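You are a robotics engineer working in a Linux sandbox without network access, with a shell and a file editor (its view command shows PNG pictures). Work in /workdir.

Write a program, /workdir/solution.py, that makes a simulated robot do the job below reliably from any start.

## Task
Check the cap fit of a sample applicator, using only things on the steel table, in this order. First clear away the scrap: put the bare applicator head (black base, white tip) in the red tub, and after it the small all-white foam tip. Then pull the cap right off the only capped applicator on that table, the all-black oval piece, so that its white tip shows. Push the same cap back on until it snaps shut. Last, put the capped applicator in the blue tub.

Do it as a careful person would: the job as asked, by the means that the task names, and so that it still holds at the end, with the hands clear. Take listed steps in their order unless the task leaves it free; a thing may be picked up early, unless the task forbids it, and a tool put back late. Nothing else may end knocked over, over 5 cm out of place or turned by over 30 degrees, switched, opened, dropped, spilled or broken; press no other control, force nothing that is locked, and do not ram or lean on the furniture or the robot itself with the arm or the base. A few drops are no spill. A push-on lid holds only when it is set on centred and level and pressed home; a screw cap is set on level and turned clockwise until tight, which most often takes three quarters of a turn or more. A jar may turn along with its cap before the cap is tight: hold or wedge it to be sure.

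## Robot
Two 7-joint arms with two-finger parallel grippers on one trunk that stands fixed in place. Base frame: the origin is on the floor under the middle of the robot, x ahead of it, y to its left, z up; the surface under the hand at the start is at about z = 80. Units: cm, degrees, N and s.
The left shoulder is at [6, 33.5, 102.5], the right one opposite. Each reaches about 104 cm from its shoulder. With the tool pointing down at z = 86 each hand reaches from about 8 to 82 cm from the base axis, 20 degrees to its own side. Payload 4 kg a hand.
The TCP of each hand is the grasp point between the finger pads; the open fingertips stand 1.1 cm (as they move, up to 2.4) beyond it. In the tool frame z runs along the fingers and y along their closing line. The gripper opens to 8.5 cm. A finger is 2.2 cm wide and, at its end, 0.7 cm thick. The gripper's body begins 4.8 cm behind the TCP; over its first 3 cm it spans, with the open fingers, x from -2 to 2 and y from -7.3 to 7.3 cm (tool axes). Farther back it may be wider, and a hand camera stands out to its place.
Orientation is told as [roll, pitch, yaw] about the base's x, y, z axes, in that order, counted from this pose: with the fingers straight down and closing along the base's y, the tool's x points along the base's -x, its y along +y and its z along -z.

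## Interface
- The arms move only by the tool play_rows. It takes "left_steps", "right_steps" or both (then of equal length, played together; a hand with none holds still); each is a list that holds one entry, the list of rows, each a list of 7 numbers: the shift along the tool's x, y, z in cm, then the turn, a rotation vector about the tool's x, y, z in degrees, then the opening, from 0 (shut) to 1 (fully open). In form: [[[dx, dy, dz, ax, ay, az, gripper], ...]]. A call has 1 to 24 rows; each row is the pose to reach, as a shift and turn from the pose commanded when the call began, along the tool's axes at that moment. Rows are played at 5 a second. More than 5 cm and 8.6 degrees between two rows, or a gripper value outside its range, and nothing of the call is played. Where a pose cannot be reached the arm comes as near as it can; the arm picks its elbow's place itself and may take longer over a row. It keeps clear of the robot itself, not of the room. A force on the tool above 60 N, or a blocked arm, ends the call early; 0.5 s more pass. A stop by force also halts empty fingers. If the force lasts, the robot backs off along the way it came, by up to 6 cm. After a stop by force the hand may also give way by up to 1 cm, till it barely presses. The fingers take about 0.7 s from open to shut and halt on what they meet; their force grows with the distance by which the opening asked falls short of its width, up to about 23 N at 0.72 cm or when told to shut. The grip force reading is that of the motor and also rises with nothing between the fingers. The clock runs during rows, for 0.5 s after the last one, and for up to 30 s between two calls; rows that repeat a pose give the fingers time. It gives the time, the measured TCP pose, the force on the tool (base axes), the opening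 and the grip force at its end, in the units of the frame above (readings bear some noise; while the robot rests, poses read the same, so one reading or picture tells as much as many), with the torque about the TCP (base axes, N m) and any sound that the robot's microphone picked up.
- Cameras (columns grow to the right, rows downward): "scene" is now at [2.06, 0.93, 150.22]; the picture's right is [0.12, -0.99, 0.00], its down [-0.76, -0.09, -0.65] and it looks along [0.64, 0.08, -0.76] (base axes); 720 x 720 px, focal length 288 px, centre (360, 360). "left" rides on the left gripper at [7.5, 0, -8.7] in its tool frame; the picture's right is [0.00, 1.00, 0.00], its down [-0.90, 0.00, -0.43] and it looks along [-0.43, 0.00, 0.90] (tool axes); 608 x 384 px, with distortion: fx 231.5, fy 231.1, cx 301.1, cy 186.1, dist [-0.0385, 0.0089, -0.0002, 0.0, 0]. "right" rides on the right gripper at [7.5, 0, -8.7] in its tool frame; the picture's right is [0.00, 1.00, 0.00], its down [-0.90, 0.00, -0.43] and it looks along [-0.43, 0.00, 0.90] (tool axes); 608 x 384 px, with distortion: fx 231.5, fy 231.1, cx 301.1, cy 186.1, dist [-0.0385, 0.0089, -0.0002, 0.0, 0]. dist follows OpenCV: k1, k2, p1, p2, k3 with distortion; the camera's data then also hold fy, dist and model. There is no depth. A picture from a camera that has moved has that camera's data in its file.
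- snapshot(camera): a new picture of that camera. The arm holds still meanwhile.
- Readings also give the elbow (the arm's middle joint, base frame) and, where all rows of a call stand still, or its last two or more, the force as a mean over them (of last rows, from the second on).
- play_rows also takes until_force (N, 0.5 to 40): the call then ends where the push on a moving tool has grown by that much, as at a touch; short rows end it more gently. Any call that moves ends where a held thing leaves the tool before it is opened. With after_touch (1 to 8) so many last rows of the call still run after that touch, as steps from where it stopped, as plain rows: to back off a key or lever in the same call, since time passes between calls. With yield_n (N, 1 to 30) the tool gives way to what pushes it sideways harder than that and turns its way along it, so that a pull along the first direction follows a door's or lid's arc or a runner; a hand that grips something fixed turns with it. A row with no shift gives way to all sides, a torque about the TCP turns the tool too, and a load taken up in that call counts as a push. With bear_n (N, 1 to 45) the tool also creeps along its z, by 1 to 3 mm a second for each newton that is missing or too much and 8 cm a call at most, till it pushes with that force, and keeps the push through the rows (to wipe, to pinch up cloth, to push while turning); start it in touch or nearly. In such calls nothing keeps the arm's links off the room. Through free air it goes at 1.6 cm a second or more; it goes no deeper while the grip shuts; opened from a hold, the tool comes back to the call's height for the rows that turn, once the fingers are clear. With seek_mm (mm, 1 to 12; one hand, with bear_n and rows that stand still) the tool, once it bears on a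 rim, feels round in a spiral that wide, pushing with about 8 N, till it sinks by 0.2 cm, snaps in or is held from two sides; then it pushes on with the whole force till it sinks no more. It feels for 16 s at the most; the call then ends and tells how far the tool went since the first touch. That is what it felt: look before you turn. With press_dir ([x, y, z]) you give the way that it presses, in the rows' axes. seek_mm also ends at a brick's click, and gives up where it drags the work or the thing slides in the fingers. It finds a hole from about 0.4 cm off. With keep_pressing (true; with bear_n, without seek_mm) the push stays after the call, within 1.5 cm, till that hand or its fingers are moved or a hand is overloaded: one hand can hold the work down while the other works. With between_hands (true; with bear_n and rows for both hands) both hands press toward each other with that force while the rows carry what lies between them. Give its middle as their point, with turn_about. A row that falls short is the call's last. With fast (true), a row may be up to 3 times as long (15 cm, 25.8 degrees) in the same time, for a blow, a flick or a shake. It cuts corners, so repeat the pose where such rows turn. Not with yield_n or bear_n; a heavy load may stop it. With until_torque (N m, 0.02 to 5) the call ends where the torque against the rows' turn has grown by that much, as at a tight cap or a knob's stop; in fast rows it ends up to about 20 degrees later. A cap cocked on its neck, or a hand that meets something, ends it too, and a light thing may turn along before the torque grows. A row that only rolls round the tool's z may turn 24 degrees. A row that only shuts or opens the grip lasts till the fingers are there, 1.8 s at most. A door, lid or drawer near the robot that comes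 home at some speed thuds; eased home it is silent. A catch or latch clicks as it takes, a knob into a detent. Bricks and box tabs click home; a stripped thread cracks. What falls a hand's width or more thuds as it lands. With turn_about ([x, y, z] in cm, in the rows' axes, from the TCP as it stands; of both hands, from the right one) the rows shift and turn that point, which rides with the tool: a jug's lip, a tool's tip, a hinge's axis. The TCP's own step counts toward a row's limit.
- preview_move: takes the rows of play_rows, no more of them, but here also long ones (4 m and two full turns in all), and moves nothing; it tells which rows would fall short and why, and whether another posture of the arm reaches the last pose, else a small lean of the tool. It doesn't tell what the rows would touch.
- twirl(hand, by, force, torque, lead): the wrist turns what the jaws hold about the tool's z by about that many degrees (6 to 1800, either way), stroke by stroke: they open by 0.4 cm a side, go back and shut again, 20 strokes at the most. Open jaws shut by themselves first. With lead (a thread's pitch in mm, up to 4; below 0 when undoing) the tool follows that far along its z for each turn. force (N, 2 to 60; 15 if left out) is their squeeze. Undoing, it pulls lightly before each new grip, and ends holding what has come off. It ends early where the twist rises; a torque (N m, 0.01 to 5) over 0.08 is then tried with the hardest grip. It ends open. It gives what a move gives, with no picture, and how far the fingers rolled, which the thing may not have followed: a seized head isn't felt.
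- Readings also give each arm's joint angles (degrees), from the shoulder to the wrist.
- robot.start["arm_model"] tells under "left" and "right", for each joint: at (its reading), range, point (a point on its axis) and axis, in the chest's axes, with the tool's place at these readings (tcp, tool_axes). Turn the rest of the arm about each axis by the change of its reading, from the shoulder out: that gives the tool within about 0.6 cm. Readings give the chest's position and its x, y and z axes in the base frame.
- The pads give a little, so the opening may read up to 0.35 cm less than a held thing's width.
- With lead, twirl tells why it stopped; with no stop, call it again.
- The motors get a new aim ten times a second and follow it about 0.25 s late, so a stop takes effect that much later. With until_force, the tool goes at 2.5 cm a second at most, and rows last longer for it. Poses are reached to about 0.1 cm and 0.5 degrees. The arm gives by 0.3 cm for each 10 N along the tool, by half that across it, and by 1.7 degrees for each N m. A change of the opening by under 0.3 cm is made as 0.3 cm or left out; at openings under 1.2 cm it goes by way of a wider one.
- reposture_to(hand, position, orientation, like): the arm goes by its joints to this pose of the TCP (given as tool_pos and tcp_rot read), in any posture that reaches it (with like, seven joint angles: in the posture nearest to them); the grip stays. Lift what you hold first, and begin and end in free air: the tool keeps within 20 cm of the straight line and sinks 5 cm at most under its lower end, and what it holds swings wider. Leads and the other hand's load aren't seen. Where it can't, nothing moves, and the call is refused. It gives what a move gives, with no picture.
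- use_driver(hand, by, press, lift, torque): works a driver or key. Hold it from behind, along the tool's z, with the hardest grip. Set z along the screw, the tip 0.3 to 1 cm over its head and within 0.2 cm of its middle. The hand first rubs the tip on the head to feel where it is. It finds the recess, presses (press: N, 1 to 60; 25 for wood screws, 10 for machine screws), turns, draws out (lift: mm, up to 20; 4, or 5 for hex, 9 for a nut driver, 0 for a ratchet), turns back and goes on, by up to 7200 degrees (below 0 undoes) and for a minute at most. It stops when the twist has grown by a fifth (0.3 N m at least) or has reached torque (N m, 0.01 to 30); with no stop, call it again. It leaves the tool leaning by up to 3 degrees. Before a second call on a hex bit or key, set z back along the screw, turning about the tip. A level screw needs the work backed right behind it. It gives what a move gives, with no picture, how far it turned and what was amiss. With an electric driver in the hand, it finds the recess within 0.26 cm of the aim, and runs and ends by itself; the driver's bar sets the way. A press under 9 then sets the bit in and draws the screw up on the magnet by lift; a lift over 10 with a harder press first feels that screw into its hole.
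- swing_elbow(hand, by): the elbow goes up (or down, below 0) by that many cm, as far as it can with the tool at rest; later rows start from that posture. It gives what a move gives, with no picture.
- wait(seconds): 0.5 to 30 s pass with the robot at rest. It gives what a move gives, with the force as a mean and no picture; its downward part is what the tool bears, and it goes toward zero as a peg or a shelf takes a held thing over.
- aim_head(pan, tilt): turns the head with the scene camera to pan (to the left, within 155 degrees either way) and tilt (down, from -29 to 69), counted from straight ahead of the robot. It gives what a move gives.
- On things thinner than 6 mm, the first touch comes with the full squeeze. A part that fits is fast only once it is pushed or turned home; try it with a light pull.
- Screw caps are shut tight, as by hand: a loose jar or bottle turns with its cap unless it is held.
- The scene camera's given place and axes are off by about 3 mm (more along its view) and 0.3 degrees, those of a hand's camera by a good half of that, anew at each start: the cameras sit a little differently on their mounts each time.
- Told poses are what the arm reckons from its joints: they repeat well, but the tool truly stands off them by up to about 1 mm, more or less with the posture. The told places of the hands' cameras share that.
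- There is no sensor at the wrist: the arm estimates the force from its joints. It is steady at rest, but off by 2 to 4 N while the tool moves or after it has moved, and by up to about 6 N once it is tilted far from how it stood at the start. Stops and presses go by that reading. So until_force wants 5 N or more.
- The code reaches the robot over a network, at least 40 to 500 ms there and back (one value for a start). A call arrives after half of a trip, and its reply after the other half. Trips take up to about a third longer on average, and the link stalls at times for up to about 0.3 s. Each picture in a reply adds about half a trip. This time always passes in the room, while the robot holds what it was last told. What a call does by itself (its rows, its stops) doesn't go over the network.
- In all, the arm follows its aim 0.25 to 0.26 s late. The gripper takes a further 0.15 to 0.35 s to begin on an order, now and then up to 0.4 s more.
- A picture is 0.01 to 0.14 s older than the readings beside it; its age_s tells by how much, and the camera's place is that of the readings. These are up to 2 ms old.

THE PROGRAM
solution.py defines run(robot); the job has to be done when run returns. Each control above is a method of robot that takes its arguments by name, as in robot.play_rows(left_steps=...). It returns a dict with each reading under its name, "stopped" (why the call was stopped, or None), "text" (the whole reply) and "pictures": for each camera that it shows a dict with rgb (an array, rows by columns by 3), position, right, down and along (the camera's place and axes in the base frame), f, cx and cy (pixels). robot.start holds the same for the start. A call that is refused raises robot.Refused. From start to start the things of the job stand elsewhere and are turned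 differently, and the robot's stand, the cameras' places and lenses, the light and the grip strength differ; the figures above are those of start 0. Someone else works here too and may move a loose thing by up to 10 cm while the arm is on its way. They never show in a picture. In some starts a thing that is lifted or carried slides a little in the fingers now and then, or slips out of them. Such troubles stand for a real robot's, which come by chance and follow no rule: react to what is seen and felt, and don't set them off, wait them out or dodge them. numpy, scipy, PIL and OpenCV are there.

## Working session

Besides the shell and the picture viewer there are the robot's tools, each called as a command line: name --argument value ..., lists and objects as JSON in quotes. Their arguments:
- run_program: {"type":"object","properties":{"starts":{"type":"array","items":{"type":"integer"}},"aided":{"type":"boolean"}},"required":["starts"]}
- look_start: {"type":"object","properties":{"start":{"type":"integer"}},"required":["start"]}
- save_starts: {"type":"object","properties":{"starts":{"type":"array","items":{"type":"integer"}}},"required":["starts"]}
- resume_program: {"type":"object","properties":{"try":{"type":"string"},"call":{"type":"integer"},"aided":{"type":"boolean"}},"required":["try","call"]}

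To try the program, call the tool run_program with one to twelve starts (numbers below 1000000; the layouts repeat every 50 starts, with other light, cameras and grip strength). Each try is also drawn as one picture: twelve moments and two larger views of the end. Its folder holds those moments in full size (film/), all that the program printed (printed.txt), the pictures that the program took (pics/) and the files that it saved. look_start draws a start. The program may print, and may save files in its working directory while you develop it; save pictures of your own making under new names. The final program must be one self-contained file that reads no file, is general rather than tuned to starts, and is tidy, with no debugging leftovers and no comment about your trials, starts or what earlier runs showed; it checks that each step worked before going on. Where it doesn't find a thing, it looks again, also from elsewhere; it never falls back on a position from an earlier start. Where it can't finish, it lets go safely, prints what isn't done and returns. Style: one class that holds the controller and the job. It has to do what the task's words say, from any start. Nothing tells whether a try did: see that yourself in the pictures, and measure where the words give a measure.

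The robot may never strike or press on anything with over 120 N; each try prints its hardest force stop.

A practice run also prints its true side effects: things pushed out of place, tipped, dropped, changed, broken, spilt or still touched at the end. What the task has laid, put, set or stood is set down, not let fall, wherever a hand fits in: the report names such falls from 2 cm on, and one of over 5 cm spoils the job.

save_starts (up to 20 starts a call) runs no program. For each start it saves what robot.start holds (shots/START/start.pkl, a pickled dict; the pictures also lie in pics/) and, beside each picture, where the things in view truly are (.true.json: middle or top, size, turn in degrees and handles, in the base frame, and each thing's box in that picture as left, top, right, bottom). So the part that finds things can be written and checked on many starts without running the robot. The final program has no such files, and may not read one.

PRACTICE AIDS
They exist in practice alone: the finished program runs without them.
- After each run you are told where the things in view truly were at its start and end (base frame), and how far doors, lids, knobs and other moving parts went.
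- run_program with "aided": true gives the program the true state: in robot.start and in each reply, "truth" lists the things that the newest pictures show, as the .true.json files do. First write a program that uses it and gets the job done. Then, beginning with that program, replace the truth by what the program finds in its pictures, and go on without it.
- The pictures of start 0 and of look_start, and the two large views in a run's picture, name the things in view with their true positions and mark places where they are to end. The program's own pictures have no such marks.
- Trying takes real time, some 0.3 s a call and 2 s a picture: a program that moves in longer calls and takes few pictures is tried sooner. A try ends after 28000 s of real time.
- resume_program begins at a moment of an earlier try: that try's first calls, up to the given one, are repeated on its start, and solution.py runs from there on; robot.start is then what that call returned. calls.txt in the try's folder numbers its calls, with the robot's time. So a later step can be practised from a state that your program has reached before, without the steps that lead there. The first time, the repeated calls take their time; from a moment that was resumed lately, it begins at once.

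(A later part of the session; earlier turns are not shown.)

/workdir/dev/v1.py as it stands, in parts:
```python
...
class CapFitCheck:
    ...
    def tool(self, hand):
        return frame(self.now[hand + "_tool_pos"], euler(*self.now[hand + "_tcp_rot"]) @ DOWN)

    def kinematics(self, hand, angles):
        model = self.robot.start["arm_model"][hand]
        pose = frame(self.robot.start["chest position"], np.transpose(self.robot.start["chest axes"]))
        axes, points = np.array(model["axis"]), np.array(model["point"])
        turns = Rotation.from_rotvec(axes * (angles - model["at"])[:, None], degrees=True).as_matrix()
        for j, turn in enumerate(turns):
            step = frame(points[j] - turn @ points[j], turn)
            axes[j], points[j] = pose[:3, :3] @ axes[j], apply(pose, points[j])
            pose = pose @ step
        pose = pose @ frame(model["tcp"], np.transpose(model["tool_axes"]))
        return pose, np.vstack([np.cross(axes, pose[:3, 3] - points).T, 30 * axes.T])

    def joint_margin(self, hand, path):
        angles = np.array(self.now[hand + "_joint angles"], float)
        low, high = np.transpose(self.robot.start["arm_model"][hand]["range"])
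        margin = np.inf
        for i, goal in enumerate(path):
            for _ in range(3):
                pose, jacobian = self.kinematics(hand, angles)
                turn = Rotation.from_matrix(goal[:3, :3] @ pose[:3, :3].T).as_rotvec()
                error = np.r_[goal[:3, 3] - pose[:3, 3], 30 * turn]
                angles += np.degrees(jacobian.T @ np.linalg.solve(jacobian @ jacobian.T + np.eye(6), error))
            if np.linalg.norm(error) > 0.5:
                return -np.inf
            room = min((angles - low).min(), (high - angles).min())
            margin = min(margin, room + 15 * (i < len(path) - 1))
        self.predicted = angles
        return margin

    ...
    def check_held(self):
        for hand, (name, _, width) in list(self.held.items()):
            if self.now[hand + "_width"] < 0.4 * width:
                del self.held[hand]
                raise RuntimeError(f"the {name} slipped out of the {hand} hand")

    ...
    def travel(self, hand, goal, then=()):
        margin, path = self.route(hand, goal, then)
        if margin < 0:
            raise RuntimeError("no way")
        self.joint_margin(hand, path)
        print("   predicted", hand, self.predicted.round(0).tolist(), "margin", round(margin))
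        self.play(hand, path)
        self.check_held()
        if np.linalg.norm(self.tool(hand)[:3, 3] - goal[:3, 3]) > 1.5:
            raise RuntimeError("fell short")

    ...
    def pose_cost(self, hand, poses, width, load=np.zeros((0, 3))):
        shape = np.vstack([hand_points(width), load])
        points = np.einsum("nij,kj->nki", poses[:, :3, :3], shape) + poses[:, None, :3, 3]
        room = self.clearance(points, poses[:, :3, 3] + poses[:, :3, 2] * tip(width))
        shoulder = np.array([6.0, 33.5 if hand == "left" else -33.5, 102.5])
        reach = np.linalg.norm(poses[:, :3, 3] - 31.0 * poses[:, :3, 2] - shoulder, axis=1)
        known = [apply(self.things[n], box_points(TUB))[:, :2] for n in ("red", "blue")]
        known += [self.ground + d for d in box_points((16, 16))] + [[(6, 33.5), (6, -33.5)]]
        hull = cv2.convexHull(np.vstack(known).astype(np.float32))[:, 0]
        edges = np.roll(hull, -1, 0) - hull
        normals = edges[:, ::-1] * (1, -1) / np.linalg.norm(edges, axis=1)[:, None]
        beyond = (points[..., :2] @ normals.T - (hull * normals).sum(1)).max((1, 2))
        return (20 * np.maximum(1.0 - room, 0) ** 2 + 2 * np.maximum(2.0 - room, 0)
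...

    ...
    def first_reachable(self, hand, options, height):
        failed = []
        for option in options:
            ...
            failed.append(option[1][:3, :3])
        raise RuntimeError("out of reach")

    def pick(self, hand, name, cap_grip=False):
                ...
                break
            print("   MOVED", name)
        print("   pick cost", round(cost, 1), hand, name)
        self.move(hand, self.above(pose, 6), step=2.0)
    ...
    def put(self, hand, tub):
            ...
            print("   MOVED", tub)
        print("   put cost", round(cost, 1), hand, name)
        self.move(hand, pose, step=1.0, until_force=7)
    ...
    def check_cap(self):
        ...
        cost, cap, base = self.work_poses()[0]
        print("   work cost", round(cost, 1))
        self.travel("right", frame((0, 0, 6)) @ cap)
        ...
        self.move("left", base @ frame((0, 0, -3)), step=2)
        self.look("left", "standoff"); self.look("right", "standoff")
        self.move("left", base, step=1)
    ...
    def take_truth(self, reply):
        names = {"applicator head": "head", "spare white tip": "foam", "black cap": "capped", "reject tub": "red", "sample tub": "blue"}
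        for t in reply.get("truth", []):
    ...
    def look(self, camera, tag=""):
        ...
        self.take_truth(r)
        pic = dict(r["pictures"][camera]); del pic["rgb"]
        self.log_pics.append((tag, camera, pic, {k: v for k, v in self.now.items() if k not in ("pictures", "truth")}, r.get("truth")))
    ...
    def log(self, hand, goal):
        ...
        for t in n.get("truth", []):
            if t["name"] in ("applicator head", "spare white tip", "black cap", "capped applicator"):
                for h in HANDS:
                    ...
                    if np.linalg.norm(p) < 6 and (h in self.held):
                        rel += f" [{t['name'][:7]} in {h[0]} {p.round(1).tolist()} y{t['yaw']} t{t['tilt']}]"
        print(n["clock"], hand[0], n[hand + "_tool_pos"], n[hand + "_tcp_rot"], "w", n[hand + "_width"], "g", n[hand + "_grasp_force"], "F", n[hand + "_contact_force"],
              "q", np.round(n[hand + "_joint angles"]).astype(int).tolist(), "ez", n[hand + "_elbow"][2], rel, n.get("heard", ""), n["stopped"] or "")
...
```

View /workdir/view/a.png

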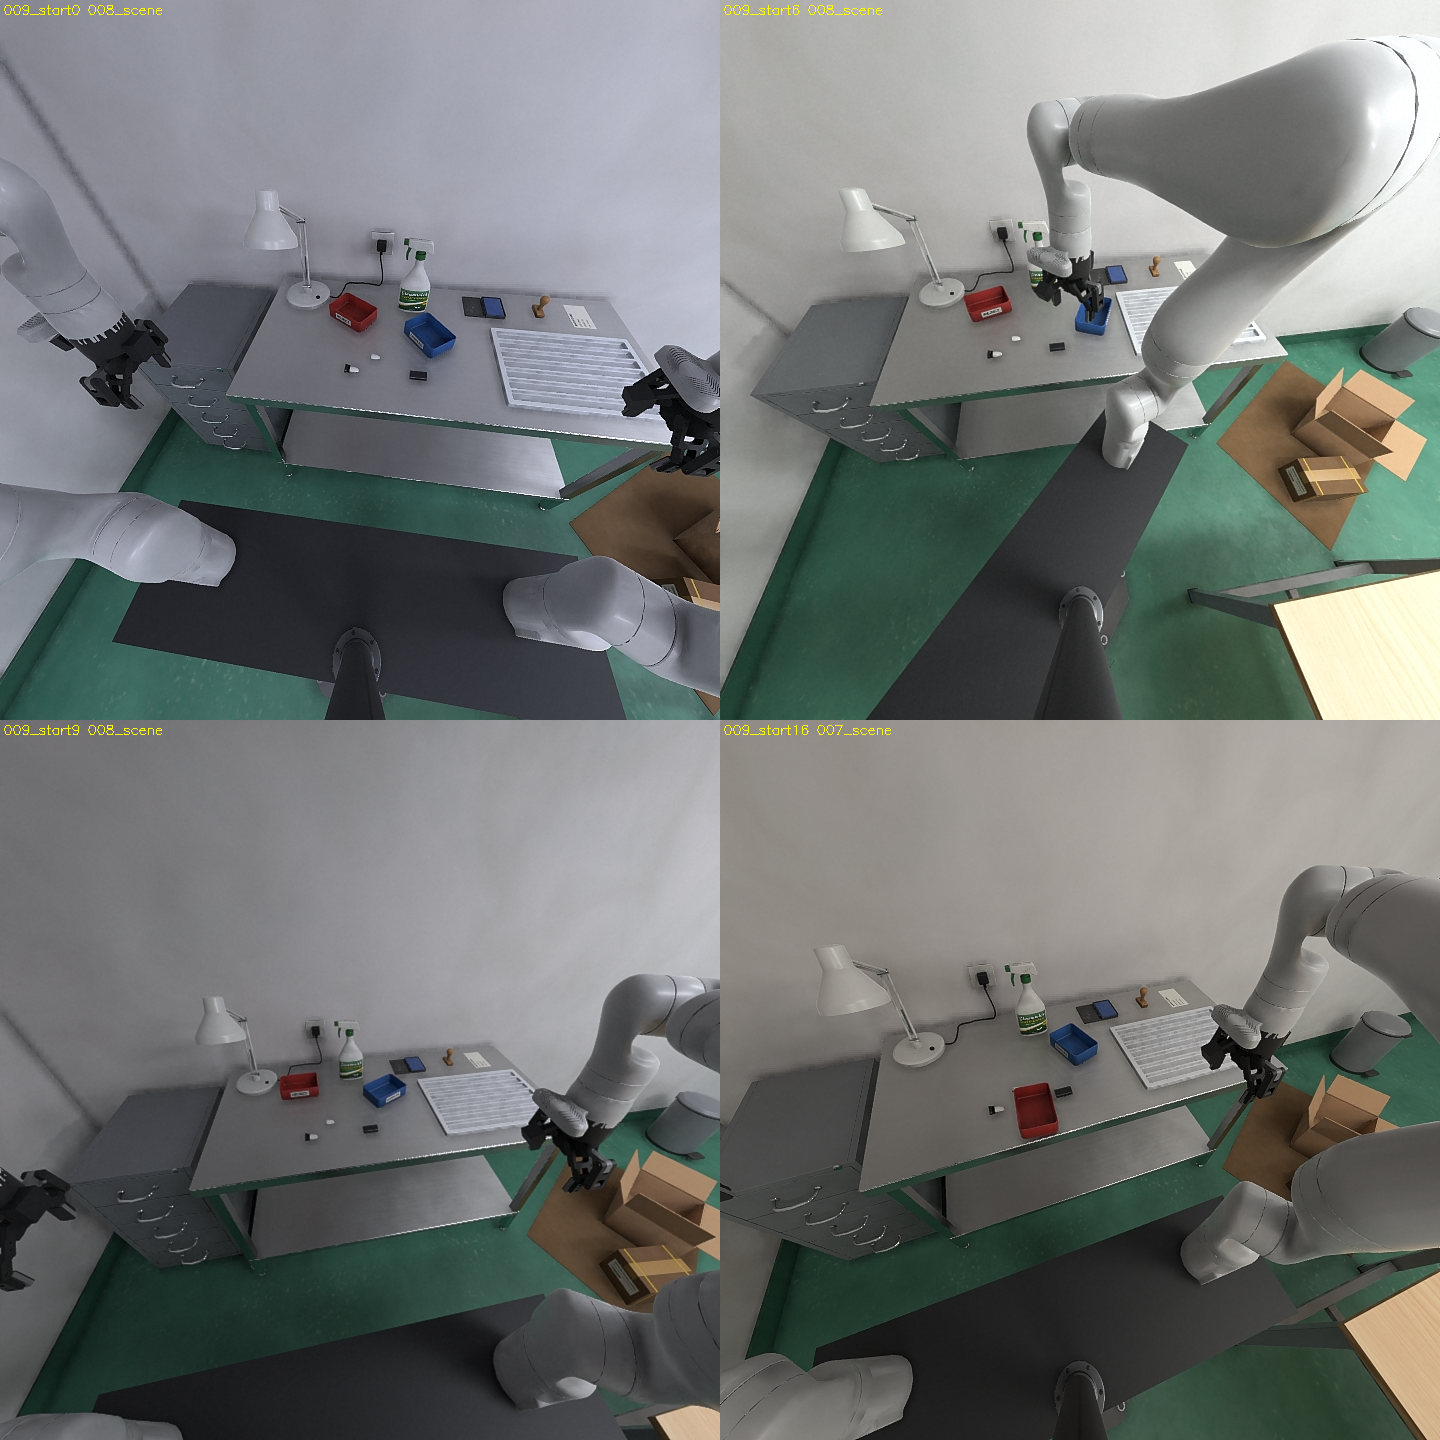

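```bash
cd /workdir && cat > dev/v2.py <<'E'
import itertools
import pickle
import cv2
import numpy as np
from scipy.spatial.transform import Rotation

HANDS = ("left", "right")
TUBS = ("red", "blue")
TABLE = 80.0
CARRY = 10.5
TUB_FLOOR = 0.4
DOWN = np.diag([-1.0, 1.0, -1.0])
SIZE = {"head": (4.4, 3.1, 1.8), "foam": (2.8, 2.1, 1.2), "capped": (5.0, 3.1, 1.8), "cap": (4.2, 3.1, 1.8),
        "red": (15.0, 10.5, 5.0), "blue": (15.0, 10.5, 5.0)}


def frame(place=(0, 0, 0), axes=np.eye(3)):
    pose = np.eye(4)
    pose[:3, :3], pose[:3, 3] = axes, place
    return pose


def euler(roll=0.0, pitch=0.0, yaw=0.0):
    return Rotation.from_euler("xyz", [roll, pitch, yaw], degrees=True).as_matrix()


def apply(pose, points):
    return np.asarray(points) @ pose[:3, :3].T + pose[:3, 3]


def heading(vector):
    return np.degrees(np.arctan2(vector[1], vector[0]))


def tip(width):
    return 0.93 * np.sqrt(5.715 ** 2 - (width / 2 - 0.49) ** 2) - 2.91


def block(z0, z1, x, y0, y1):
    return np.array([(a, b, z) for z, y in ((z0, y0), (z1, y1)) for a in x for b in y])


def hand_blocks(width):
    h, t = width / 2, tip(width)
    finger = [block(t, t - 3.75, (-1.1, 1.1), (h, h + 0.7), (h, h + 0.7)),
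              block(t - 0.4, t - 3.3, (-0.75, 0.75), (h + 0.7, h + 1.4), (h + 0.7, h + 1.4)),
              block(t - 3.3, t - 4.6, (-1.35, 1.35), (h, h + 1.5), (h, h + 3.1)),
              block(t - 4.6, -8.0, (-1.9, 1.9), (h, h + 3.1), (0.5, 6.9))]
    return finger + [b * (1, -1, 1) for b in finger] + [
        block(-4.8, -8.0, (-2.0, 2.0), (-3.0, 3.0), (-3.8, 3.8)),
        block(-8.0, -14.0, (-5.5, 3.8), (-3.8, 3.8), (-3.8, 3.8)),
        block(-8.0, -12.0, (3.8, 10.2), (-1.8, 1.8), (-1.8, 1.8)),
        block(-13.0, -17.0, (-4.6, 8.0), (-4.6, 4.6), (-4.6, 4.6)),
        block(-17.0, -33.0, (-4.6, 4.6), (-4.6, 4.6), (-4.6, 4.6))]


def hand_points(width):
    return np.vstack([b[:4] + (b[4:] - b[:4]) * t for t in (0, 0.33, 0.67, 1) for b in hand_blocks(width)])


def box_points(size):
    return np.array(list(itertools.product(*[(-s / 2, s / 2) for s in size])))


def above(pose, height=CARRY):
    return pose @ frame((0, 0, (TABLE + height - pose[2, 3]) / pose[2, 2]))


def line(start, goal, step=4.0, wind=0.0):
    a, b = (Rotation.from_matrix(p[:3, :3] @ DOWN).as_euler("xyz", degrees=True) for p in (start, goal))
    turn = (b - a + 180) % 360 - 180 + (0, 0, wind)
    shift = goal[:3, 3] - start[:3, 3]
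    count = int(np.ceil(max(np.linalg.norm(shift) / step, np.abs(turn).sum() / 8.4, 1e-6)))
    return [frame(start[:3, 3] + shift * t, euler(*(a + turn * t)) @ DOWN) for t in np.arange(1, count + 1) / count]


class CapFitCheck:
    def __init__(self, robot):
        self.robot = robot
        self.now = robot.start
        self.opening = {hand: 8.5 for hand in HANDS}
        self.shoulder = {hand: self.kinematics(hand, self.now[hand + "_joint angles"])[2][1] for hand in HANDS}
        self.focus = 1.4 * (self.tool("left")[:2, 3] + self.tool("right")[:2, 3]) / 2
        self.held = {}
        self.things = {}
        self.spots = []
        self.heard = ""

    def tool(self, hand):
        return frame(self.now[hand + "_tool_pos"], euler(*self.now[hand + "_tcp_rot"]) @ DOWN)

    def kinematics(self, hand, angles):
        model = self.robot.start["arm_model"][hand]
        pose = frame(self.robot.start["chest position"], np.transpose(self.robot.start["chest axes"]))
        axes, points = np.array(model["axis"]), np.array(model["point"])
        turns = Rotation.from_rotvec(axes * (np.array(angles) - model["at"])[:, None], degrees=True).as_matrix()
        for j, turn in enumerate(turns):
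            step = frame(points[j] - turn @ points[j], turn)
            axes[j], points[j] = pose[:3, :3] @ axes[j], apply(pose, points[j])
            pose = pose @ step
        pose = pose @ frame(model["tcp"], np.transpose(model["tool_axes"]))
        return pose, np.vstack([np.cross(axes, pose[:3, 3] - points).T, 30 * axes.T]), points

    def joint_margin(self, hand, path):
        angles = np.array(self.now[hand + "_joint angles"], float)
        low, high = np.transpose(self.robot.start["arm_model"][hand]["range"])
        margin = np.inf
        for goal in path:
            for _ in range(6):
                pose, jacobian, _ = self.kinematics(hand, angles)
                turn = Rotation.from_matrix(goal[:3, :3] @ pose[:3, :3].T).as_rotvec()
                error = np.r_[goal[:3, 3] - pose[:3, 3], 30 * turn]
                if np.linalg.norm(error) < 0.3:
                    break
                angles += np.degrees(jacobian.T @ np.linalg.solve(jacobian @ jacobian.T + np.eye(6), error))
            else:
                return -np.inf
            margin = min(margin, (angles - low).min(), (high - angles).min())
        self.predicted = angles
        return margin

    def route(self, hand, goal, then=()):
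        start = self.tool(hand)
        places = self.spots if hand in self.held else [start[:2, 3], goal[:2, 3], *self.spots]
        near = (*min(places, key=lambda p: abs(np.linalg.norm(p - self.shoulder[hand][:2]) - 40)), TABLE + CARRY + 3)
        upright = [frame(near, euler(yaw=heading(p[:3, 1]) - 90) @ DOWN) for p in (start, goal)]
        best = (np.inf, None)
        for wind, detour in itertools.product((0, -360, 360), (False, True)):
            path = (line(start, upright[0]) + line(*upright, wind=wind) + line(upright[1], goal) if detour
                    else line(start, goal, wind=wind))
            costs = self.pose_cost(hand, np.array([start, *path]), self.opening[hand])
            cost = costs.max() - max(costs[0], costs[-1]) + 0.04 * len(path)
            if cost < best[0]:
                margin = self.joint_margin(hand, path + list(then))
                cost += 0.3 * max(20 - margin, 0) if margin > 4 else np.inf
                best = min(best, (cost, path), key=lambda option: option[0])
        return best

    def play(self, hand, path, **limits):
        base = self.tool(hand)
        for first in range(0, len(path), 20):
            chunk = path[first:first + 20]
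            steps = [np.linalg.inv(base) @ pose for pose in chunk]
            rows = [[*s[:3, 3].tolist(), *Rotation.from_matrix(s[:3, :3]).as_rotvec(degrees=True).tolist(),
                     self.opening[hand] / 8.5] for s in steps]
            self.now = self.robot.play_rows(**{hand + "_steps": [rows]}, **limits)
            self.heard += " " + str(self.now.get("heard", ""))
            self.log(hand, chunk[-1])
            self.check_held()
            if self.now["stopped"]:
                return False
            base = chunk[-1]
        return True

    def check_held(self):
        for hand, (name, _, width) in list(self.held.items()):
            if self.now[hand + "_width"] < (width + self.opening[hand]) / 2:
                del self.held[hand]
                raise RuntimeError(f"the {name} slipped out of the {hand} hand")

    def move(self, hand, goal, step=4.0, **limits):
        return self.play(hand, line(self.tool(hand), goal, step), **limits)

    def travel(self, hand, goal, then=()):
        path = self.route(hand, goal, then)[1]
        if path is None:
            raise RuntimeError("no way")
        self.play(hand, path)
        if np.linalg.norm(self.tool(hand)[:3, 3] - goal[:3, 3]) > 1.5:
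            raise RuntimeError("fell short")

    def grip(self, hand, opening):
        self.opening[hand] = opening
        self.play(hand, [self.tool(hand)])
        return self.now[hand + "_width"]

    def rise(self, hand, height=CARRY):
        pose = self.tool(hand)
        if pose[2, 3] < TABLE + height - 0.5:
            self.move(hand, above(pose, height), step=2.0)

    def park(self, hand):
        shoulder = self.shoulder[hand][:2]
        bearing = heading(self.focus - shoulder) + (50 if hand == "left" else -50)
        place = (*shoulder + 36 * euler(yaw=bearing)[:2, 0], TABLE + 27)
        if np.linalg.norm(self.tool(hand)[:3, 3] - place) > 4:
            self.rise(hand)
            options = [(0, frame(place, euler(yaw=yaw) @ DOWN)) for yaw in range(0, 360, 45)]
            self.travel(hand, self.choose(hand, options, None)[1])

    # planning
    def clearance(self, points, centres, ignore):
        least = np.full(len(points), 5.0)
        for name, pose in self.things.items():
            if name in ignore:
                continue
            half = np.array(SIZE[name]) / 2
            local = apply(np.linalg.inv(pose), points)
            over = np.abs(local) - half
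            side = np.linalg.norm(np.maximum(over[..., :2], 0), axis=-1) + np.minimum(over[..., :2].max(-1), 0)
            if name in TUBS:
                inside = np.all(np.abs(apply(np.linalg.inv(pose), centres)[:, :2]) < half[:2], axis=-1)
                side = np.where(inside[:, None], -side - 0.55 + 0.1 * np.clip(local[..., 2], -2.5, 2.5), side)
            least = np.minimum(least, np.maximum(side, over[..., 2]).min(-1) + 0.5 * (name not in TUBS))
        return least

    def pose_cost(self, hand, poses, width, load=np.zeros((0, 3)), ignore=()):
        shape = np.vstack([hand_points(width), load])
        points = np.einsum("nij,kj->nki", poses[:, :3, :3], shape) + poses[:, None, :3, 3]
        room = self.clearance(points, poses[:, :3, 3] + poses[:, :3, 2] * tip(width), ignore)
        reach = np.linalg.norm(poses[:, :3, 3] - 31.0 * poses[:, :3, 2] - self.shoulder[hand], axis=1)
        known = [apply(pose, box_points(SIZE[name]))[:, :2] for name, pose in self.things.items()]
        known += [self.spots or [self.focus], [s[:2] for s in self.shoulder.values()]]
        hull = cv2.convexHull(np.vstack(known).astype(np.float32))[:, 0]
        edges = np.roll(hull, -1, 0) - hull
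        normals = edges[:, ::-1] * (1, -1) / np.linalg.norm(edges, axis=1)[:, None]
        beyond = (points[..., :2] @ normals.T - (hull * normals).sum(1)).max(2)
        beyond = (beyond + np.clip(0.3 * (points[..., 2] - TABLE - 15), -4, 5)).max(1)
        return (20 * np.maximum(1.0 - room, 0) ** 2 + 2 * np.maximum(2.0 - room, 0)
                + 0.2 * np.maximum(reach - 68, 0) ** 2 + 1000 * (reach > 72.5) + 0.5 * np.maximum(beyond, 0))

    def grasps(self, hand, name, cap_grip=False):
        part = self.things[name]
        length, width, height = SIZE[name]
        options = []
        for turn, lean in itertools.product((0,) if cap_grip else (0, 180, 90, 270), (0, 10, 20, 30, 40)):
            across = turn % 180 == 0
            span = width if across else length
            axes = euler(0, lean, heading(part[:3, 0]) + turn) @ DOWN
            point = part[:3, 3] + part[:3, 0] * across * (0.8 if cap_grip else {"head": -1.0, "foam": -0.3}.get(name, 0))
            point[2] = part[2, 3] - min(height / 2, 0.7 if name == "head" else 1) + 0.1
            low = np.array([-1.1, 0, tip(span)])
            pose = frame(point - axes @ (-np.sin(np.radians(lean)), 0, tip(span)), axes)
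            pose[2, 3] = point[2] - axes[2] @ low
            cost = self.pose_cost(hand, np.array([pose, above(pose)]), span + 1.4, ignore=[name]).max()
            options.append((cost + (0.2 if name == "foam" or cap_grip else 0.1) * lean + 12 * (not across), pose, span))
        return options

    def placings(self, hand, name, in_tool, span, tub):
        load = apply(in_tool, box_points(SIZE[name]))
        options = []
        for yaw, lean in itertools.product(range(0, 360, 15), range(0, 61, 10)):
            axes = euler(0, lean, yaw) @ DOWN
            low = (np.vstack([hand_points(span)[:20], load]) @ axes.T)[:, 2].min()
            grid = np.array(list(itertools.product(np.arange(-4, 4.1, 1), np.arange(-2, 2.1, 1), [0])))
            places = apply(self.things[tub], grid) - axes @ in_tool[:3, 3]
            places[:, 2] = TABLE + TUB_FLOOR + 0.4 - low
            poses = np.array([frame(place, axes) for place in places])
            if np.linalg.norm(places - 31 * axes[:, 2] - self.shoulder[hand], axis=1).min() > 72.5:
                continue
            costs = self.pose_cost(hand, poses, span + 1.0, load, [name]) + 0.06 * lean
            costs += 0.6 * (4 - np.abs(grid[:, 0])) * (name == "head")
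            options.append((costs.min(), poses[costs.argmin()]))
        return options

    def choose(self, hand, options, height=CARRY):
        turns = [np.degrees(Rotation.from_matrix(o[1][:3, :3].T @ self.tool(hand)[:3, :3]).magnitude()) for o in options]
        best = (np.inf,)
        for i in np.argsort([o[0] + 0.005 * turn for o, turn in zip(options, turns)])[:40]:
            cost, pose, *rest = options[i]
            if cost + 0.005 * turns[i] < min(best[0] - 0.3, 200):
                over = above(pose, height) if height else pose
                best = min(best, (cost + self.route(hand, over, line(over, pose))[0], pose, *rest), key=lambda o: o[0])
        if best[0] == np.inf:
            raise RuntimeError("out of reach")
        return best

    def pick(self, hand, name, cap_grip=False):
        self.rise(hand)
        for _ in range(4):
            cost, pose, span = self.choose(hand, self.grasps(hand, name, cap_grip))
            self.opening[hand] = span + 1.4
            self.travel(hand, above(pose), line(above(pose), pose))
            before = self.things[name]
            self.look(hand, "hover " + name)
            if np.linalg.norm(before - self.things[name]) > 0.8:
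                print("   MOVED at hover", name)
                continue
            self.move(hand, above(pose, 5.5), step=2.0)
            self.look(hand, "near " + name)
            if np.linalg.norm(before - self.things[name]) < 0.8:
                break
            print("   MOVED at near", name)
            self.rise(hand)
        print("   pick cost", round(cost, 1), hand, name)
        self.move(hand, pose, step=1.0, until_force=8)
        width = self.grip(hand, span - 0.8 if name == "foam" else 0.0)
        self.look(hand, "closed " + name)
        if width < self.opening[hand] + 0.2 or width > span + 0.5:
            self.grip(hand, span + 1.4)
            raise RuntimeError("missed")
        self.held[hand] = (name, np.linalg.inv(self.tool(hand)) @ self.things[name], width)
        self.rise(hand)
        self.look(hand, "lifted " + name)

    def put(self, hand, tub):
        name, in_tool, span = self.held[hand]
        self.things.pop(name, None)
        for _ in range(3):
            cost, pose = self.choose(hand, self.placings(hand, name, in_tool, span, tub))
            self.travel(hand, above(pose), line(above(pose), pose))
            before = self.things[tub]
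            self.look(hand, "over " + tub)
            if np.linalg.norm(before - self.things[tub]) < 0.8:
                break
            print("   MOVED", tub)
        print("   put cost", round(cost, 1), hand, name)
        self.move(hand, pose, step=1.0, until_force=7)
        del self.held[hand]
        self.grip(hand, span + 1.0)
        self.rise(hand)
        self.look(hand, "done " + name)

    def clear_away(self, name):
        def cost(hand):
            c, pose, span = min(self.grasps(hand, name), key=lambda o: o[0])
            placings = self.placings(hand, name, np.linalg.inv(pose) @ self.things[name], span, "red")
            return c + min((o[0] for o in placings), default=np.inf) + 4 * (hand == "left")
        hand = min(HANDS, key=cost)
        self.park(HANDS[hand == "left"])
        self.pick(hand, name)
        self.put(hand, "red")

    def work_poses(self):
        in_tool = self.held["right"][1]
        options = []
        spots = [a * t + b * (1 - t) for a, b in itertools.combinations(self.spots, 2) for t in (0, 0.25, 0.5, 0.75, 1)]
        for spot, height, yaw in itertools.product(spots, (4.5, 7.5), range(-140, -39, 10)):
            part = frame((*spot, TABLE + height), euler(0, 45, yaw))
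            cap = part @ np.linalg.inv(in_tool)
            base = part @ frame((-2.5 + 0.6 - tip(1.8), 0, 0), np.array([[0, 0, 1], [-1, 0, 0], [0, -1, 0]]))
            far = base @ frame((0, 0, -8))
            cost = (self.pose_cost("right", cap[None], 3.1)[0] + self.pose_cost("left", np.array([base, far]), 3.5).max()
                    + 0.3 * height + 0.02 * abs(yaw + 90)
                    + 0.5 * sum(max(14 - np.linalg.norm(self.things[t][:2, 3] - spot), 0) for t in TUBS))
            options.append((cost, cap, base))
        for cost, cap, base in sorted(options, key=lambda o: o[0])[:60]:
            far = base @ frame((0, 0, -12))
            if self.route("right", frame((0, 0, 5)) @ cap, [cap])[0] < 5 and self.route("left", far, line(far, base))[0] < 8:
                return cost, cap, base
        raise RuntimeError("no work pose")

    def check_cap(self):
        self.park("left")
        self.pick("right", "capped", True)
        self.things.pop("capped", None)
        cost, cap, base = self.work_poses()
        print("   work cost", round(cost, 1))
        self.travel("right", frame((0, 0, 5)) @ cap, [cap])
        self.move("right", cap, step=1.5)
        self.opening["left"] = 3.5
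        self.travel("left", base @ frame((0, 0, -12)), [base])
        self.move("left", base @ frame((0, 0, -3)), step=2)
        self.look("left", "standoff"); self.look("right", "standoff")
        self.move("left", base, step=1)
        width = self.grip("left", 0)
        self.held["left"] = ("body", None, 1.8)
        base = self.tool("left")
        self.move("left", base @ frame((0, 0, -1.5)), step=0.3)
        self.move("left", base @ frame((0, 0, -6)), step=1)
        self.look("left", "open"); self.look("right", "open")
        self.move("left", base @ frame((0, 0, -0.3)), step=0.5)
        self.heard = ""
        for d in (1.0, 0.7, 0.4, 0.3, 0.3):
            pose = self.tool("left")
            self.move("left", pose @ frame((0, 0, d)), step=0.2)
            if "snap" in self.heard:
                break
        else:
            print("   NO SNAP")
        del self.held["left"]
        self.grip("left", 3.5)
        self.move("left", base @ frame((0, 0, -3)), step=1)
        self.look("right", "pushed")
        self.move("left", base @ frame((0, 0, -12)), step=2)
        self.park("left")
        self.rise("right")
        self.put("right", "blue")

    def run(self):
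        self.log_pics = []
        self.last = {}
        for hand in HANDS:
            self.park(hand)
        self.now = self.robot.aim_head(pan=float(heading(self.focus)), tilt=45.0)
        self.look("scene", "parked")
        self.spots = [self.things[n][:2, 3] for n in ("head", "foam", "capped") if n in self.things]
        try:
            for job in (lambda: self.clear_away("head"), lambda: self.clear_away("foam"), self.check_cap):
                for attempt in range(3):
                    try:
                        job()
                        break
                    except RuntimeError as e:
                        print("TROUBLE", e)
                        for hand in HANDS:
                            self.look(hand, "trouble")
                        if self.held:
                            return
                        for hand in HANDS:
                            self.park(hand)
                        self.look("scene", "trouble")
            self.park("right")
            self.look("scene", "end")
        finally:
            pickle.dump(self.log_pics, open("log.pkl", "wb"))

    # aids
    def take_truth(self, reply):
        names = {"applicator head": "head", "spare white tip": "foam", "black cap": "capped", "reject tub": "red", "sample tub": "blue"}
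        for t in reply.get("truth", []):
            if t["name"] in names:
                n = names[t["name"]]
                if any(h[0] == n for h in self.held.values()):
                    continue
                if n in TUBS:
                    self.things[n] = frame(t["centre"], euler(yaw=t["yaw"]))
                else:
                    self.things[n] = frame(t["centre"], euler(0, t["tilt"] - 90, t["yaw"] - 90))
                    if n == "capped":
                        self.things[n] = self.things[n] @ frame((-0.4, 0, 0))

    def look(self, camera, tag=""):
        r = self.robot.snapshot(camera=camera)
        self.take_truth(r)
        pic = dict(r["pictures"][camera]); del pic["rgb"]
        self.log_pics.append((tag, camera, pic, {k: v for k, v in self.now.items() if k not in ("pictures", "truth")}, r.get("truth")))
        self.note(f"  look {len(self.log_pics)} {camera} {tag}")

    def note(self, text):
        with open("trace.txt", "a") as f:
            f.write(text + "\n")

    def log(self, hand, goal):
        n = self.now
        rel = ""
        for t in n.get("truth", []):
            if t["name"] in ("applicator head", "spare white tip", "black cap", "capped applicator", "reject tub", "sample tub"):
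                near = False
                for h in HANDS:
                    p = apply(np.linalg.inv(self.tool(h)), t["centre"])
                    if np.linalg.norm(p) < 6 and (h in self.held) and "tub" not in t["name"]:
                        rel += f" [{t['name'][:7]} in {h[0]} {p.round(1).tolist()} y{t['yaw']} t{t['tilt']}]"
                        near = True
                old = self.last.get(t["name"])
                if old and not near and not old[1] and np.linalg.norm(np.subtract(old[0]["centre"], t["centre"])) > 0.5:
                    print("  SHIFT", n["clock"], t["name"], old[0]["centre"], old[0]["yaw"], "->", t["centre"], t["yaw"], t["tilt"], "hand", hand, n[hand + "_tool_pos"])
                self.last[t["name"]] = (t, near)
        if n["stopped"]:
            print("  STOP", n["clock"], n["stopped"][:200])
        self.note(" ".join(map(str, (n["clock"], hand[0], n[hand + "_tool_pos"], n[hand + "_tcp_rot"], "w", n[hand + "_width"], "g", n[hand + "_grasp_force"], "F", n[hand + "_contact_force"],
              "q", np.round(n[hand + "_joint angles"]).astype(int).tolist(), "ez", n[hand + "_elbow"][2], rel, n.get("heard", ""), n["stopped"] or ""))))


def run(robot):
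    CapFitCheck(robot).run()
E
cat > dev/fake.py <<'E'
"""kinematic stand-in for the robot, to check plans against lamp and bottle"""
import sys,pickle,json,copy,time,importlib.util,io,contextlib,os
import numpy as np
from scipy.spatial.transform import Rotation as Rot
def load(path):
    sp=importlib.util.spec_from_file_location('m',path); m=importlib.util.module_from_spec(sp); sp.loader.exec_module(m); return m
def truth(s):
    T={}
    for c in ('scene','left','right'):
        j=json.load(open(f'/workdir/shots/{s}/pics/000_{c}.true.json'))
        for t in (j if isinstance(j,list) else j['things']): T.setdefault(t['name'],t)
    return T
class Refused(Exception): pass
class Fake:
    Refused=Refused
    def __init__(s,m,n,jig=0,seed=0):
        s.m=m; s.start=pickle.load(open(f'/workdir/shots/{n}/start.pkl','rb')); s.now={k:copy.deepcopy(v) for k,v in s.start.items() if k!='pictures'}
        s.T=truth(n); h=s.T['applicator head']
        s.room=m.frame((*h['centre'][:2],0),m.euler(yaw=h['yaw']))@m.frame((-57,-9.8,0))
        s.K=m.CapFitCheck(s); s.least={'lamp':99,'bottle':99,'jl':99}; s.where={}; s.rows=0
    def dist(s,hand,pts,pose,w):
        m=s.m; inv=np.linalg.inv(s.room)
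        arm=np.vstack([pts[3]+(pts[5]-pts[3])*t for t in np.linspace(0,1,12)]+[pts[5]+(pose[:3,3]-15*pose[:3,2]-pts[5])*t for t in np.linspace(0,1,6)])
        P=np.vstack([arm,m.apply(pose,m.hand_points(w))]); r=np.r_[np.full(len(arm),4.8),np.zeros(len(P)-len(arm))]
        keep=np.r_[np.ones(len(arm),bool),m.hand_points(w)[:,2]>-17.5]
        P=m.apply(inv,P)[keep]; r=r[keep]
        def cyl(c,R,z0,z1):
            a=np.linalg.norm(P[:,:2]-c,axis=1)-R; b=np.maximum(z0-P[:,2],P[:,2]-z1)
            return (np.hypot(np.maximum(a,0),np.maximum(b,0))+np.minimum(np.maximum(a,b),0)-r).min()
        d={'lamp':min(cyl((71.5,32),8.5,105,116),cyl((71.5,32),5,116,126),cyl((91.9,32),8.5,80,82.6),cyl((90,32),2.5,80,120)),
           'bottle':min(cyl((89.6,-10),3.2,80,107),cyl((89.6,-6),3.2,80,107))}
        for k,v in d.items():
            if v<s.least[k]: s.least[k]=v; s.where[k]=(hand,pose[:3,3].round(0).tolist(),s.now[hand+'_tcp_rot'])
    def play_rows(s,left_steps=None,right_steps=None,**kw):
        m=s.m; hand='left' if left_steps else 'right'; rows=(left_steps or right_steps)[0]
        base=m.frame(s.now[hand+'_tool_pos'],m.euler(*s.now[hand+'_tcp_rot'])@m.DOWN); q=np.array(s.now[hand+'_joint angles'],float)
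        prev=np.eye(4); low,high=np.transpose(s.start['arm_model'][hand]['range'])
        for r in rows:
            st=m.frame(r[:3],Rot.from_rotvec(r[3:6],degrees=True).as_matrix()); goal=base@st
            assert np.linalg.norm(st[:3,3]-prev[:3,3])<=5 and np.degrees(Rot.from_matrix(prev[:3,:3].T@st[:3,:3]).magnitude())<=8.6; prev=st
            for _ in range(4):
                pose,J,pts=s.K.kinematics(hand,q)
                e=np.r_[goal[:3,3]-pose[:3,3],30*Rot.from_matrix(goal[:3,:3]@pose[:3,:3].T).as_rotvec()]
                q+=np.degrees(J.T@np.linalg.solve(J@J.T+np.eye(6),e))
            s.least['jl']=min(s.least['jl'],(q-low).min(),(high-q).min())
            s.now[hand+'_tool_pos']=goal[:3,3].round(2).tolist(); s.now[hand+'_tcp_rot']=Rot.from_matrix(goal[:3,:3]@m.DOWN).as_euler('xyz',degrees=True).round(1).tolist()
            s.dist(hand,pts,goal,r[6]*8.5); s.rows+=1
        s.now[hand+'_joint angles']=q.tolist(); w=rows[-1][6]*8.5
        near=lambda n: np.linalg.norm(np.subtract(s.T[n]['centre'],goal[:3,3]))<4
        if w<1.5:
            if s.now[hand+'_width']>3.2:
                s.now[hand+'_width']=1.8 if w>1 or goal[2,3]>84 else 3.08
                for n in ('applicator head','spare white tip','black cap'):
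                    if near(n): s.carry=n
        else:
            if getattr(s,'carry',None) and s.now[hand+'_width']<3.2 and goal[2,3]<86.5 and (hand=='right' or s.carry!='black cap'):
                s.T[s.carry]=dict(s.T[s.carry],centre=[*(goal[:3,3]+1.6*goal[:3,2])[:2],81.1],yaw=s.now[hand+'_tcp_rot'][2]+90); s.carry=None
            s.now[hand+'_width']=w
        s.now['heard']='pop snap'; s.now['stopped']=None
        return copy.deepcopy(s.now)
    def aim_head(s,**k): return copy.deepcopy(s.now)
    def snapshot(s,camera): return dict(s.now,truth=list(s.T.values()),pictures={camera:{'rgb':0}})
if __name__=='__main__':
    m=load(os.path.abspath(sys.argv[1])); os.chdir('/tmp')
    for n in eval(sys.argv[2]):
        f=Fake(m,n); t=time.time(); out=io.StringIO()
        with contextlib.redirect_stdout(out): m.run(f)
        print(n,f'{time.time()-t:.0f}s rows',f.rows,{k:round(float(v),1) for k,v in f.least.items()},' '.join(l.strip().replace(' cost','') for l in out.getvalue().splitlines()),{k:v for k,v in f.where.items() if f.least[k]<4},flush=True)
E
(python3 dev/fake.py dev/v2.py "range(0,25)" > /tmp/f1.txt 2>&1 &) ; python3 dev/fake.py dev/v2.py "range(25,50)" > /tmp/f2.txt 2>&1; sleep 20; cat /tmp/f1.txt /tmp/f2.txt | cut -c1-330
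```

```text
0 4s rows 308 {'lamp': -5.2, 'bottle': 9.5, 'jl': 16.3} pick 0.4 left head put 8.7 left head pick 0.4 left foam put 16.1 left foam pick 0.8 right capped work 7.9 put 4.7 right capped {'lamp': ('left', [63.0, 27.0, 98.0], [0.0, 17.1, -171.4])}
1 6s rows 350 {'lamp': 11.8, 'bottle': 13.8, 'jl': 14.1} pick 2.6 right head put 6.5 right head pick 14.2 right foam TROUBLE missed pick 14.7 right foam TROUBLE missed pick 14.7 right foam TROUBLE missed pick 0.4 right capped work 8.7 put 3.7 right capped {}
2 4s rows 303 {'lamp': 2.0, 'bottle': 10.3, 'jl': 20.4} pick 1.0 left head put 38.4 left head pick 7.2 right foam put 30.1 right foam pick 0.6 right capped work 8.6 put 2.8 right capped {'lamp': ('left', [67.0, 19.0, 97.0], [0.0, 24.0, 171.0])}
3 5s rows 300 {'lamp': -4.3, 'bottle': 14.6, 'jl': 16.4} pick 0.4 left head put 23.5 left head pick 2.5 left foam put 10.5 left foam pick 1.1 right capped work 9.5 put 3.1 right capped {'lamp': ('left', [66.0, 5.0, 96.0], [-45.0, 0.0, -20.0])}
4 4s rows 327 {'lamp': -2.9, 'bottle': 8.8, 'jl': 18.1} pick 0.4 left head put 6.1 left head pick 2.9 left foam put 15.3 left foam pick 0.8 right capped work 12.8 put 4.6 right capped {'lamp': ('left', [68.0, 24.0, 96.0], [0.0, 20.8, -145.4])}
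5 5s rows 258 {'lamp': 13.7, 'bottle': 5.1, 'jl': 11.1} pick 4.7 right head put 5.2 right head pick 4.8 right foam put 10.3 right foam pick 0.3 right capped work 12.2 put 3.7 right capped {}
6 8s rows 289 {'lamp': 5.6, 'bottle': 5.4, 'jl': -5.4} pick 1.7 right head put 5.2 right head pick 0.5 right foam put 7.5 right foam pick 0.3 right capped work 3.4 put 8.3 right capped {}
7 7s rows 272 {'lamp': 9.6, 'bottle': 2.8, 'jl': 2.1} pick 2.2 right head put 5.7 right head pick 0.4 right foam put 4.8 right foam pick 0.4 right capped work 5.0 put 5.6 right capped {'bottle': ('right', [54.0, -41.0, 89.0], [0.0, 45.0, -50.0])}
8 8s rows 358 {'lamp': 7.9, 'bottle': 6.2, 'jl': -1.9} pick 3.9 right head put 12.4 right head pick 13.0 left foam TROUBLE missed pick 13.0 left foam TROUBLE missed pick 13.0 left foam TROUBLE missed pick 0.5 right capped work 5.7 put 8.5 right capped {}
9 4s rows 312 {'lamp': -1.2, 'bottle': 7.6, 'jl': 19.2} pick 1.1 left head put 18.0 left head pick 9.4 left foam put 27.7 left foam pick 0.4 right capped work 8.8 put 7.7 right capped {'lamp': ('left', [76.0, 17.0, 95.0], [0.0, 30.0, 168.8])}
10 5s rows 265 {'lamp': 13.4, 'bottle': 8.8, 'jl': 15.9} pick 2.6 right head put 12.5 right head pick 8.3 right foam put 11.3 right foam pick 0.4 right capped work 11.8 put 11.3 right capped {}
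11 7s rows 281 {'lamp': 6.1, 'bottle': 3.3, 'jl': 17.1} pick 0.5 right head put 5.4 right head pick 1.4 right foam put 7.1 right foam pick 3.2 right capped work 6.8 put 3.1 right capped {'bottle': ('right', [46.0, -51.0, 91.0], [0.0, 45.0, -70.0])}
12 6s rows 331 {'lamp': -4.4, 'bottle': 7.4, 'jl': 12.7} pick 1.8 right head put 13.6 right head pick 0.5 left foam put 15.2 left foam pick 0.4 right capped work 8.3 put 3.4 right capped {'lamp': ('left', [70.0, 28.0, 95.0], [0.0, 14.3, 145.7])}
13 4s rows 324 {'lamp': 1.0, 'bottle': 5.9, 'jl': 19.2} pick 3.6 right head put 33.2 right head pick 10.6 left foam put 20.6 left foam pick 0.5 right capped work 14.9 put 19.7 right capped {'lamp': ('left', [72.0, 21.0, 96.0], [0.0, 26.7, 145.0])}
14 9s rows 268 {'lamp': 10.5, 'bottle': -1.2, 'jl': 5.8} pick 5.0 right head put 6.2 right head pick 8.2 right foam put 7.4 right foam pick 0.5 right capped work 5.1 put 5.4 right capped {'bottle': ('right', [61.0, -57.0, 90.0], [0.0, 0.0, 120.0])}
15 8s rows 279 {'lamp': 6.4, 'bottle': 0.0, 'jl': 1.6} pick 1.8 right head put 6.0 right head pick 0.2 right foam put 4.7 right foam pick 0.3 right capped work 4.1 put 5.7 right capped {'bottle': ('right', [54.0, -50.0, 90.0], [-0.0, 45.0, -60.0])}
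16 13s rows 354 {'lamp': 13.4, 'bottle': 7.1, 'jl': 2.9} pick 4.9 right head put 3.3 right head pick 18.2 right foam TROUBLE missed pick 18.3 right foam TROUBLE missed pick 18.3 right foam TROUBLE missed pick 0.4 right capped work 10.7 put 8.2 right capped {}
17 6s rows 328 {'lamp': 10.0, 'bottle': 11.1, 'jl': 16.6} pick 2.3 right head put 6.0 right head pick 19.2 right foam put 9.2 right foam pick 22.1 right capped work 15.6 put 2.9 right capped {}
18 5s rows 315 {'lamp': -1.0, 'bottle': 6.5, 'jl': 18.0} pick 2.2 right head put 15.3 right head pick 2.8 left foam put 16.4 left foam pick 0.4 right capped work 8.8 put 6.6 right capped {'lamp': ('left', [70.0, 22.0, 95.0], [0.0, 28.6, 169.3])}
19 8s rows 222 {'lamp': 7.6, 'bottle': 11.5, 'jl': -6.7} pick 1.6 right head put 7.8 right head pick 2.8 right foam put 11.2 right foam pick 2.1 right capped work 12.7 TROUBLE out of reach {}
20 7s rows 284 {'lamp': 4.7, 'bottle': 12.6, 'jl': 11.7} pick 13.9 right head put 5.3 right head pick 0.2 right foam put 7.8 right foam pick 0.4 right capped work 3.1 put 2.8 right capped {}
21 10s rows 213 {'lamp': 10.8, 'bottle': 5.5, 'jl': -12.3} pick 2.1 right head put 6.1 right head pick 1.2 right foam put 8.8 right foam pick 30.2 right capped work 7.5 TROUBLE out of reach {}
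22 7s rows 316 {'lamp': -2.6, 'bottle': 10.2, 'jl': 13.5} pick 2.5 right head put 7.6 right head pick 2.6 left foam put 14.2 left foam pick 0.5 right capped work 10.9 put 1.9 right capped {'lamp': ('left', [64.0, 5.0, 95.0], [-45.0, 0.0, -10.0])}
23 5s rows 309 {'lamp': -1.0, 'bottle': 11.4, 'jl': 19.3} pick 1.0 left head put 17.7 left head pick 10.6 left foam put 17.0 left foam pick 16.3 right capped work 12.3 put 9.2 right capped {'lamp': ('left', [70.0, 20.0, 97.0], [0.0, 25.0, -180.0])}
24 5s rows 265 {'lamp': 10.3, 'bottle': 5.7, 'jl': 15.5} pick 1.6 right head put 7.5 right head pick 2.9 right foam put 12.4 right foam pick 2.0 right capped work 13.7 put 12.3 right capped {}
25 10s rows 364 {'lamp': 13.1, 'bottle': 9.8, 'jl': -2.5} pick 2.8 right head put 5.4 right head pick 13.4 right foam TROUBLE missed pick 13.8 right foam TROUBLE missed pick 13.8 right foam TROUBLE missed pick 0.5 right capped work 11.4 put 6.0 right capped {}
26 4s rows 316 {'lamp': -3.0, 'bottle': 5.8, 'jl': 15.5} pick 0.5 left head put 28.4 left head pick 4.4 right foam put 17.4 right foam pick 4.8 right capped work 15.2 put 17.9 right capped {'lamp': ('left', [69.0, 18.0, 94.0], [0.0, 15.7, -180.0])}
27 4s rows 265 {'lamp': 10.2, 'bottle': 10.2, 'jl': 18.3} pick 2.3 right head put 6.1 right head pick 4.4 right foam put 13.4 right foam pick 0.5 right capped work 9.6 put 2.8 right capped {}
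28 5s rows 335 {'lamp': 8.8, 'bottle': 3.7, 'jl': 12.2} pick 2.8 right head put 5.2 right head pick 3.1 right foam put 15.8 right foam pick 73.2 right capped work 15.2 put 2.1 right capped {'bottle': ('right', [84.0, -6.0, 84.0], [0.0, 30.0, 180.0])}
29 10s rows 266 {'lamp': -0.1, 'bottle': 4.0, 'jl': -27.9} pick 2.3 right head put 7.7 right head pick 0.5 left foam put 13.5 left foam pick 0.5 right capped work 8.4 TROUBLE out of reach {'lamp': ('left', [62.0, 27.0, 97.0], [0.0, 12.3, 144.2]), 'bottle': ('right', [81.0, 12.0, 87.0], [0.0, 50.0, -120.0])}
30 8s rows 397 {'lamp': -8.2, 'bottle': 7.6, 'jl': 4.1} pick 2.5 right head put 6.2 right head pick 14.4 right foam TROUBLE missed pick 14.8 right foam TROUBLE missed pick 14.8 right foam TROUBLE missed pick 16.0 right capped work 16.8 put 7.0 right capped {'lamp': ('left', [64.0, 10.0, 90.0], [-45.0, 0.0, -20.0])}
31 7s rows 273 {'lamp': 5.9, 'bottle': 4.8, 'jl': -1.1} pick 0.4 right head put 5.9 right head pick 0.4 right foam put 5.7 right foam pick 0.7 right capped work 2.3 put 5.5 right capped {}
32 5s rows 340 {'lamp': -2.3, 'bottle': 9.9, 'jl': 15.2} pick 2.4 right head put 7.9 right head pick 2.6 left foam put 13.0 left foam pick 0.4 right capped work 8.7 put 2.8 right capped {'lamp': ('left', [64.0, 26.0, 98.0], [0.0, 16.0, -180.0])}
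33 8s rows 274 {'lamp': 9.8, 'bottle': 5.8, 'jl': 12.3} pick 4.8 right head put 5.5 right head pick 3.2 right foam put 7.2 right foam pick 0.5 right capped work 3.0 put 2.7 right capped {}
34 7s rows 282 {'lamp': 7.9, 'bottle': 2.8, 'jl': 1.5} pick 2.0 right head put 5.3 right head pick 0.2 right foam put 7.5 right foam pick 0.4 right capped work 2.9 put 5.7 right capped {'bottle': ('right', [54.0, -41.0, 89.0], [0.0, 45.0, -50.0])}
35 6s rows 294 {'lamp': 10.1, 'bottle': 3.3, 'jl': -2.2} pick 2.0 right head put 8.5 right head pick 2.0 right foam put 14.7 right foam pick 0.4 right capped work 8.1 put 6.0 right capped {'bottle': ('right', [83.0, 6.0, 86.0], [-0.0, 40.0, -135.0])}
36 9s rows 238 {'lamp': 13.3, 'bottle': 6.7, 'jl': -7.1} pick 2.7 right head put 5.8 right head pick 4.5 right foam put 16.3 right foam pick 0.6 right capped work 8.0 TROUBLE out of reach {}
37 5s rows 319 {'lamp': -2.1, 'bottle': 12.2, 'jl': 17.1} pick 0.4 left head put 6.8 left head pick 2.9 left foam put 15.6 left foam pick 0.4 right capped work 6.9 put 6.9 right capped {'lamp': ('left', [68.0, 23.0, 96.0], [0.0, 25.7, -144.6])}
38 7s rows 325 {'lamp': -3.9, 'bottle': 12.1, 'jl': 13.5} pick 1.6 right head put 7.5 right head pick 0.5 left foam put 10.0 left foam pick 0.4 right capped work 6.3 put 2.9 right capped {'lamp': ('left', [62.0, 24.0, 97.0], [0.0, 11.7, -143.8])}
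39 5s rows 268 {'lamp': 13.2, 'bottle': 7.0, 'jl': 19.7} pick 2.7 right head put 5.9 right head pick 4.5 right foam put 8.6 right foam pick 0.7 right capped work 12.4 put 3.7 right capped {}
40 4s rows 319 {'lamp': -3.6, 'bottle': 11.6, 'jl': 18.2} pick 0.4 left head put 30.1 left head pick 2.8 left foam put 12.2 left foam pick 13.4 right capped work 10.8 put 4.0 right capped {'lamp': ('left', [68.0, 25.0, 96.0], [0.0, 19.3, -170.4])}
41 9s rows 246 {'lamp': 5.3, 'bottle': 14.1, 'jl': -6.7} pick 1.6 right head put 6.1 right head pick 3.0 right foam put 8.6 right foam pick 0.6 right capped work 5.5 TROUBLE out of reach {}
42 6s rows 336 {'lamp': -7.6, 'bottle': 6.6, 'jl': 16.3} pick 0.4 left head put 8.2 left head pick 0.6 left foam put 18.5 left foam pick 0.4 right capped work 5.3 put 2.3 right capped {'lamp': ('left', [75.0, 19.0, 93.0], [0.0, 25.7, 122.1])}
43 7s rows 292 {'lamp': 6.4, 'bottle': 0.0, 'jl': 1.7} pick 0.4 right head put 6.3 right head pick 0.6 right foam put 7.0 right foam pick 0.4 right capped work 3.4 put 5.6 right capped {'bottle': ('right', [54.0, -50.0, 90.0], [-0.0, 45.0, -60.0])}
44 7s rows 263 {'lamp': 5.2, 'bottle': 2.6, 'jl': 0.3} pick 0.6 right head put 4.9 right head pick 0.2 right foam put 6.3 right foam pick 1.3 right capped work 4.1 put 6.4 right capped {'bottle': ('right', [54.0, -41.0, 89.0], [0.0, 45.0, -50.0])}
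45 5s rows 279 {'lamp': 9.2, 'bottle': 13.3, 'jl': 14.9} pick 2.5 right head put 6.2 right head pick 4.5 right foam put 13.7 right foam pick 0.4 right capped work 6.4 put 2.7 right capped {}
46 9s rows 335 {'lamp': 10.2, 'bottle': 0.2, 'jl': 10.8} pick 4.1 right head put 4.8 right head pick 12.6 right foam TROUBLE missed pick 12.5 right foam TROUBLE missed pick 12.5 right foam TROUBLE missed pick 0.4 right capped work 3.7 put 4.6 right capped {'bottle': ('right', [47.0, -50.0, 90.0], [-0.0, 45.0, -60.0])}
47 7s rows 332 {'lamp': -2.4, 'bottle': 6.7, 'jl': 16.3} pick 1.8 right head put 6.2 right head pick 0.5 left foam put 19.1 left foam pick 0.5 right capped work 5.9 put 3.3 right capped {'lamp': ('left', [60.0, 27.0, 98.0], [0.0, 5.4, -143.1])}
48 4s rows 296 {'lamp': -7.0, 'bottle': 12.8, 'jl': 19.2} pick 1.1 left head put 47.0 left head pick 9.6 left foam put 26.8 left foam pick 0.4 right capped work 8.0 put 5.4 right capped {'lamp': ('left', [88.0, 12.0, 86.0], [0.0, 40.0, 135.0])}
49 9s rows 223 {'lamp': 13.7, 'bottle': 5.8, 'jl': -7.0} pick 4.8 right head put 4.9 right head pick 6.4 right foam put 14.9 right foam pick 0.3 right capped work 11.1 TROUBLE out of reach {}
```

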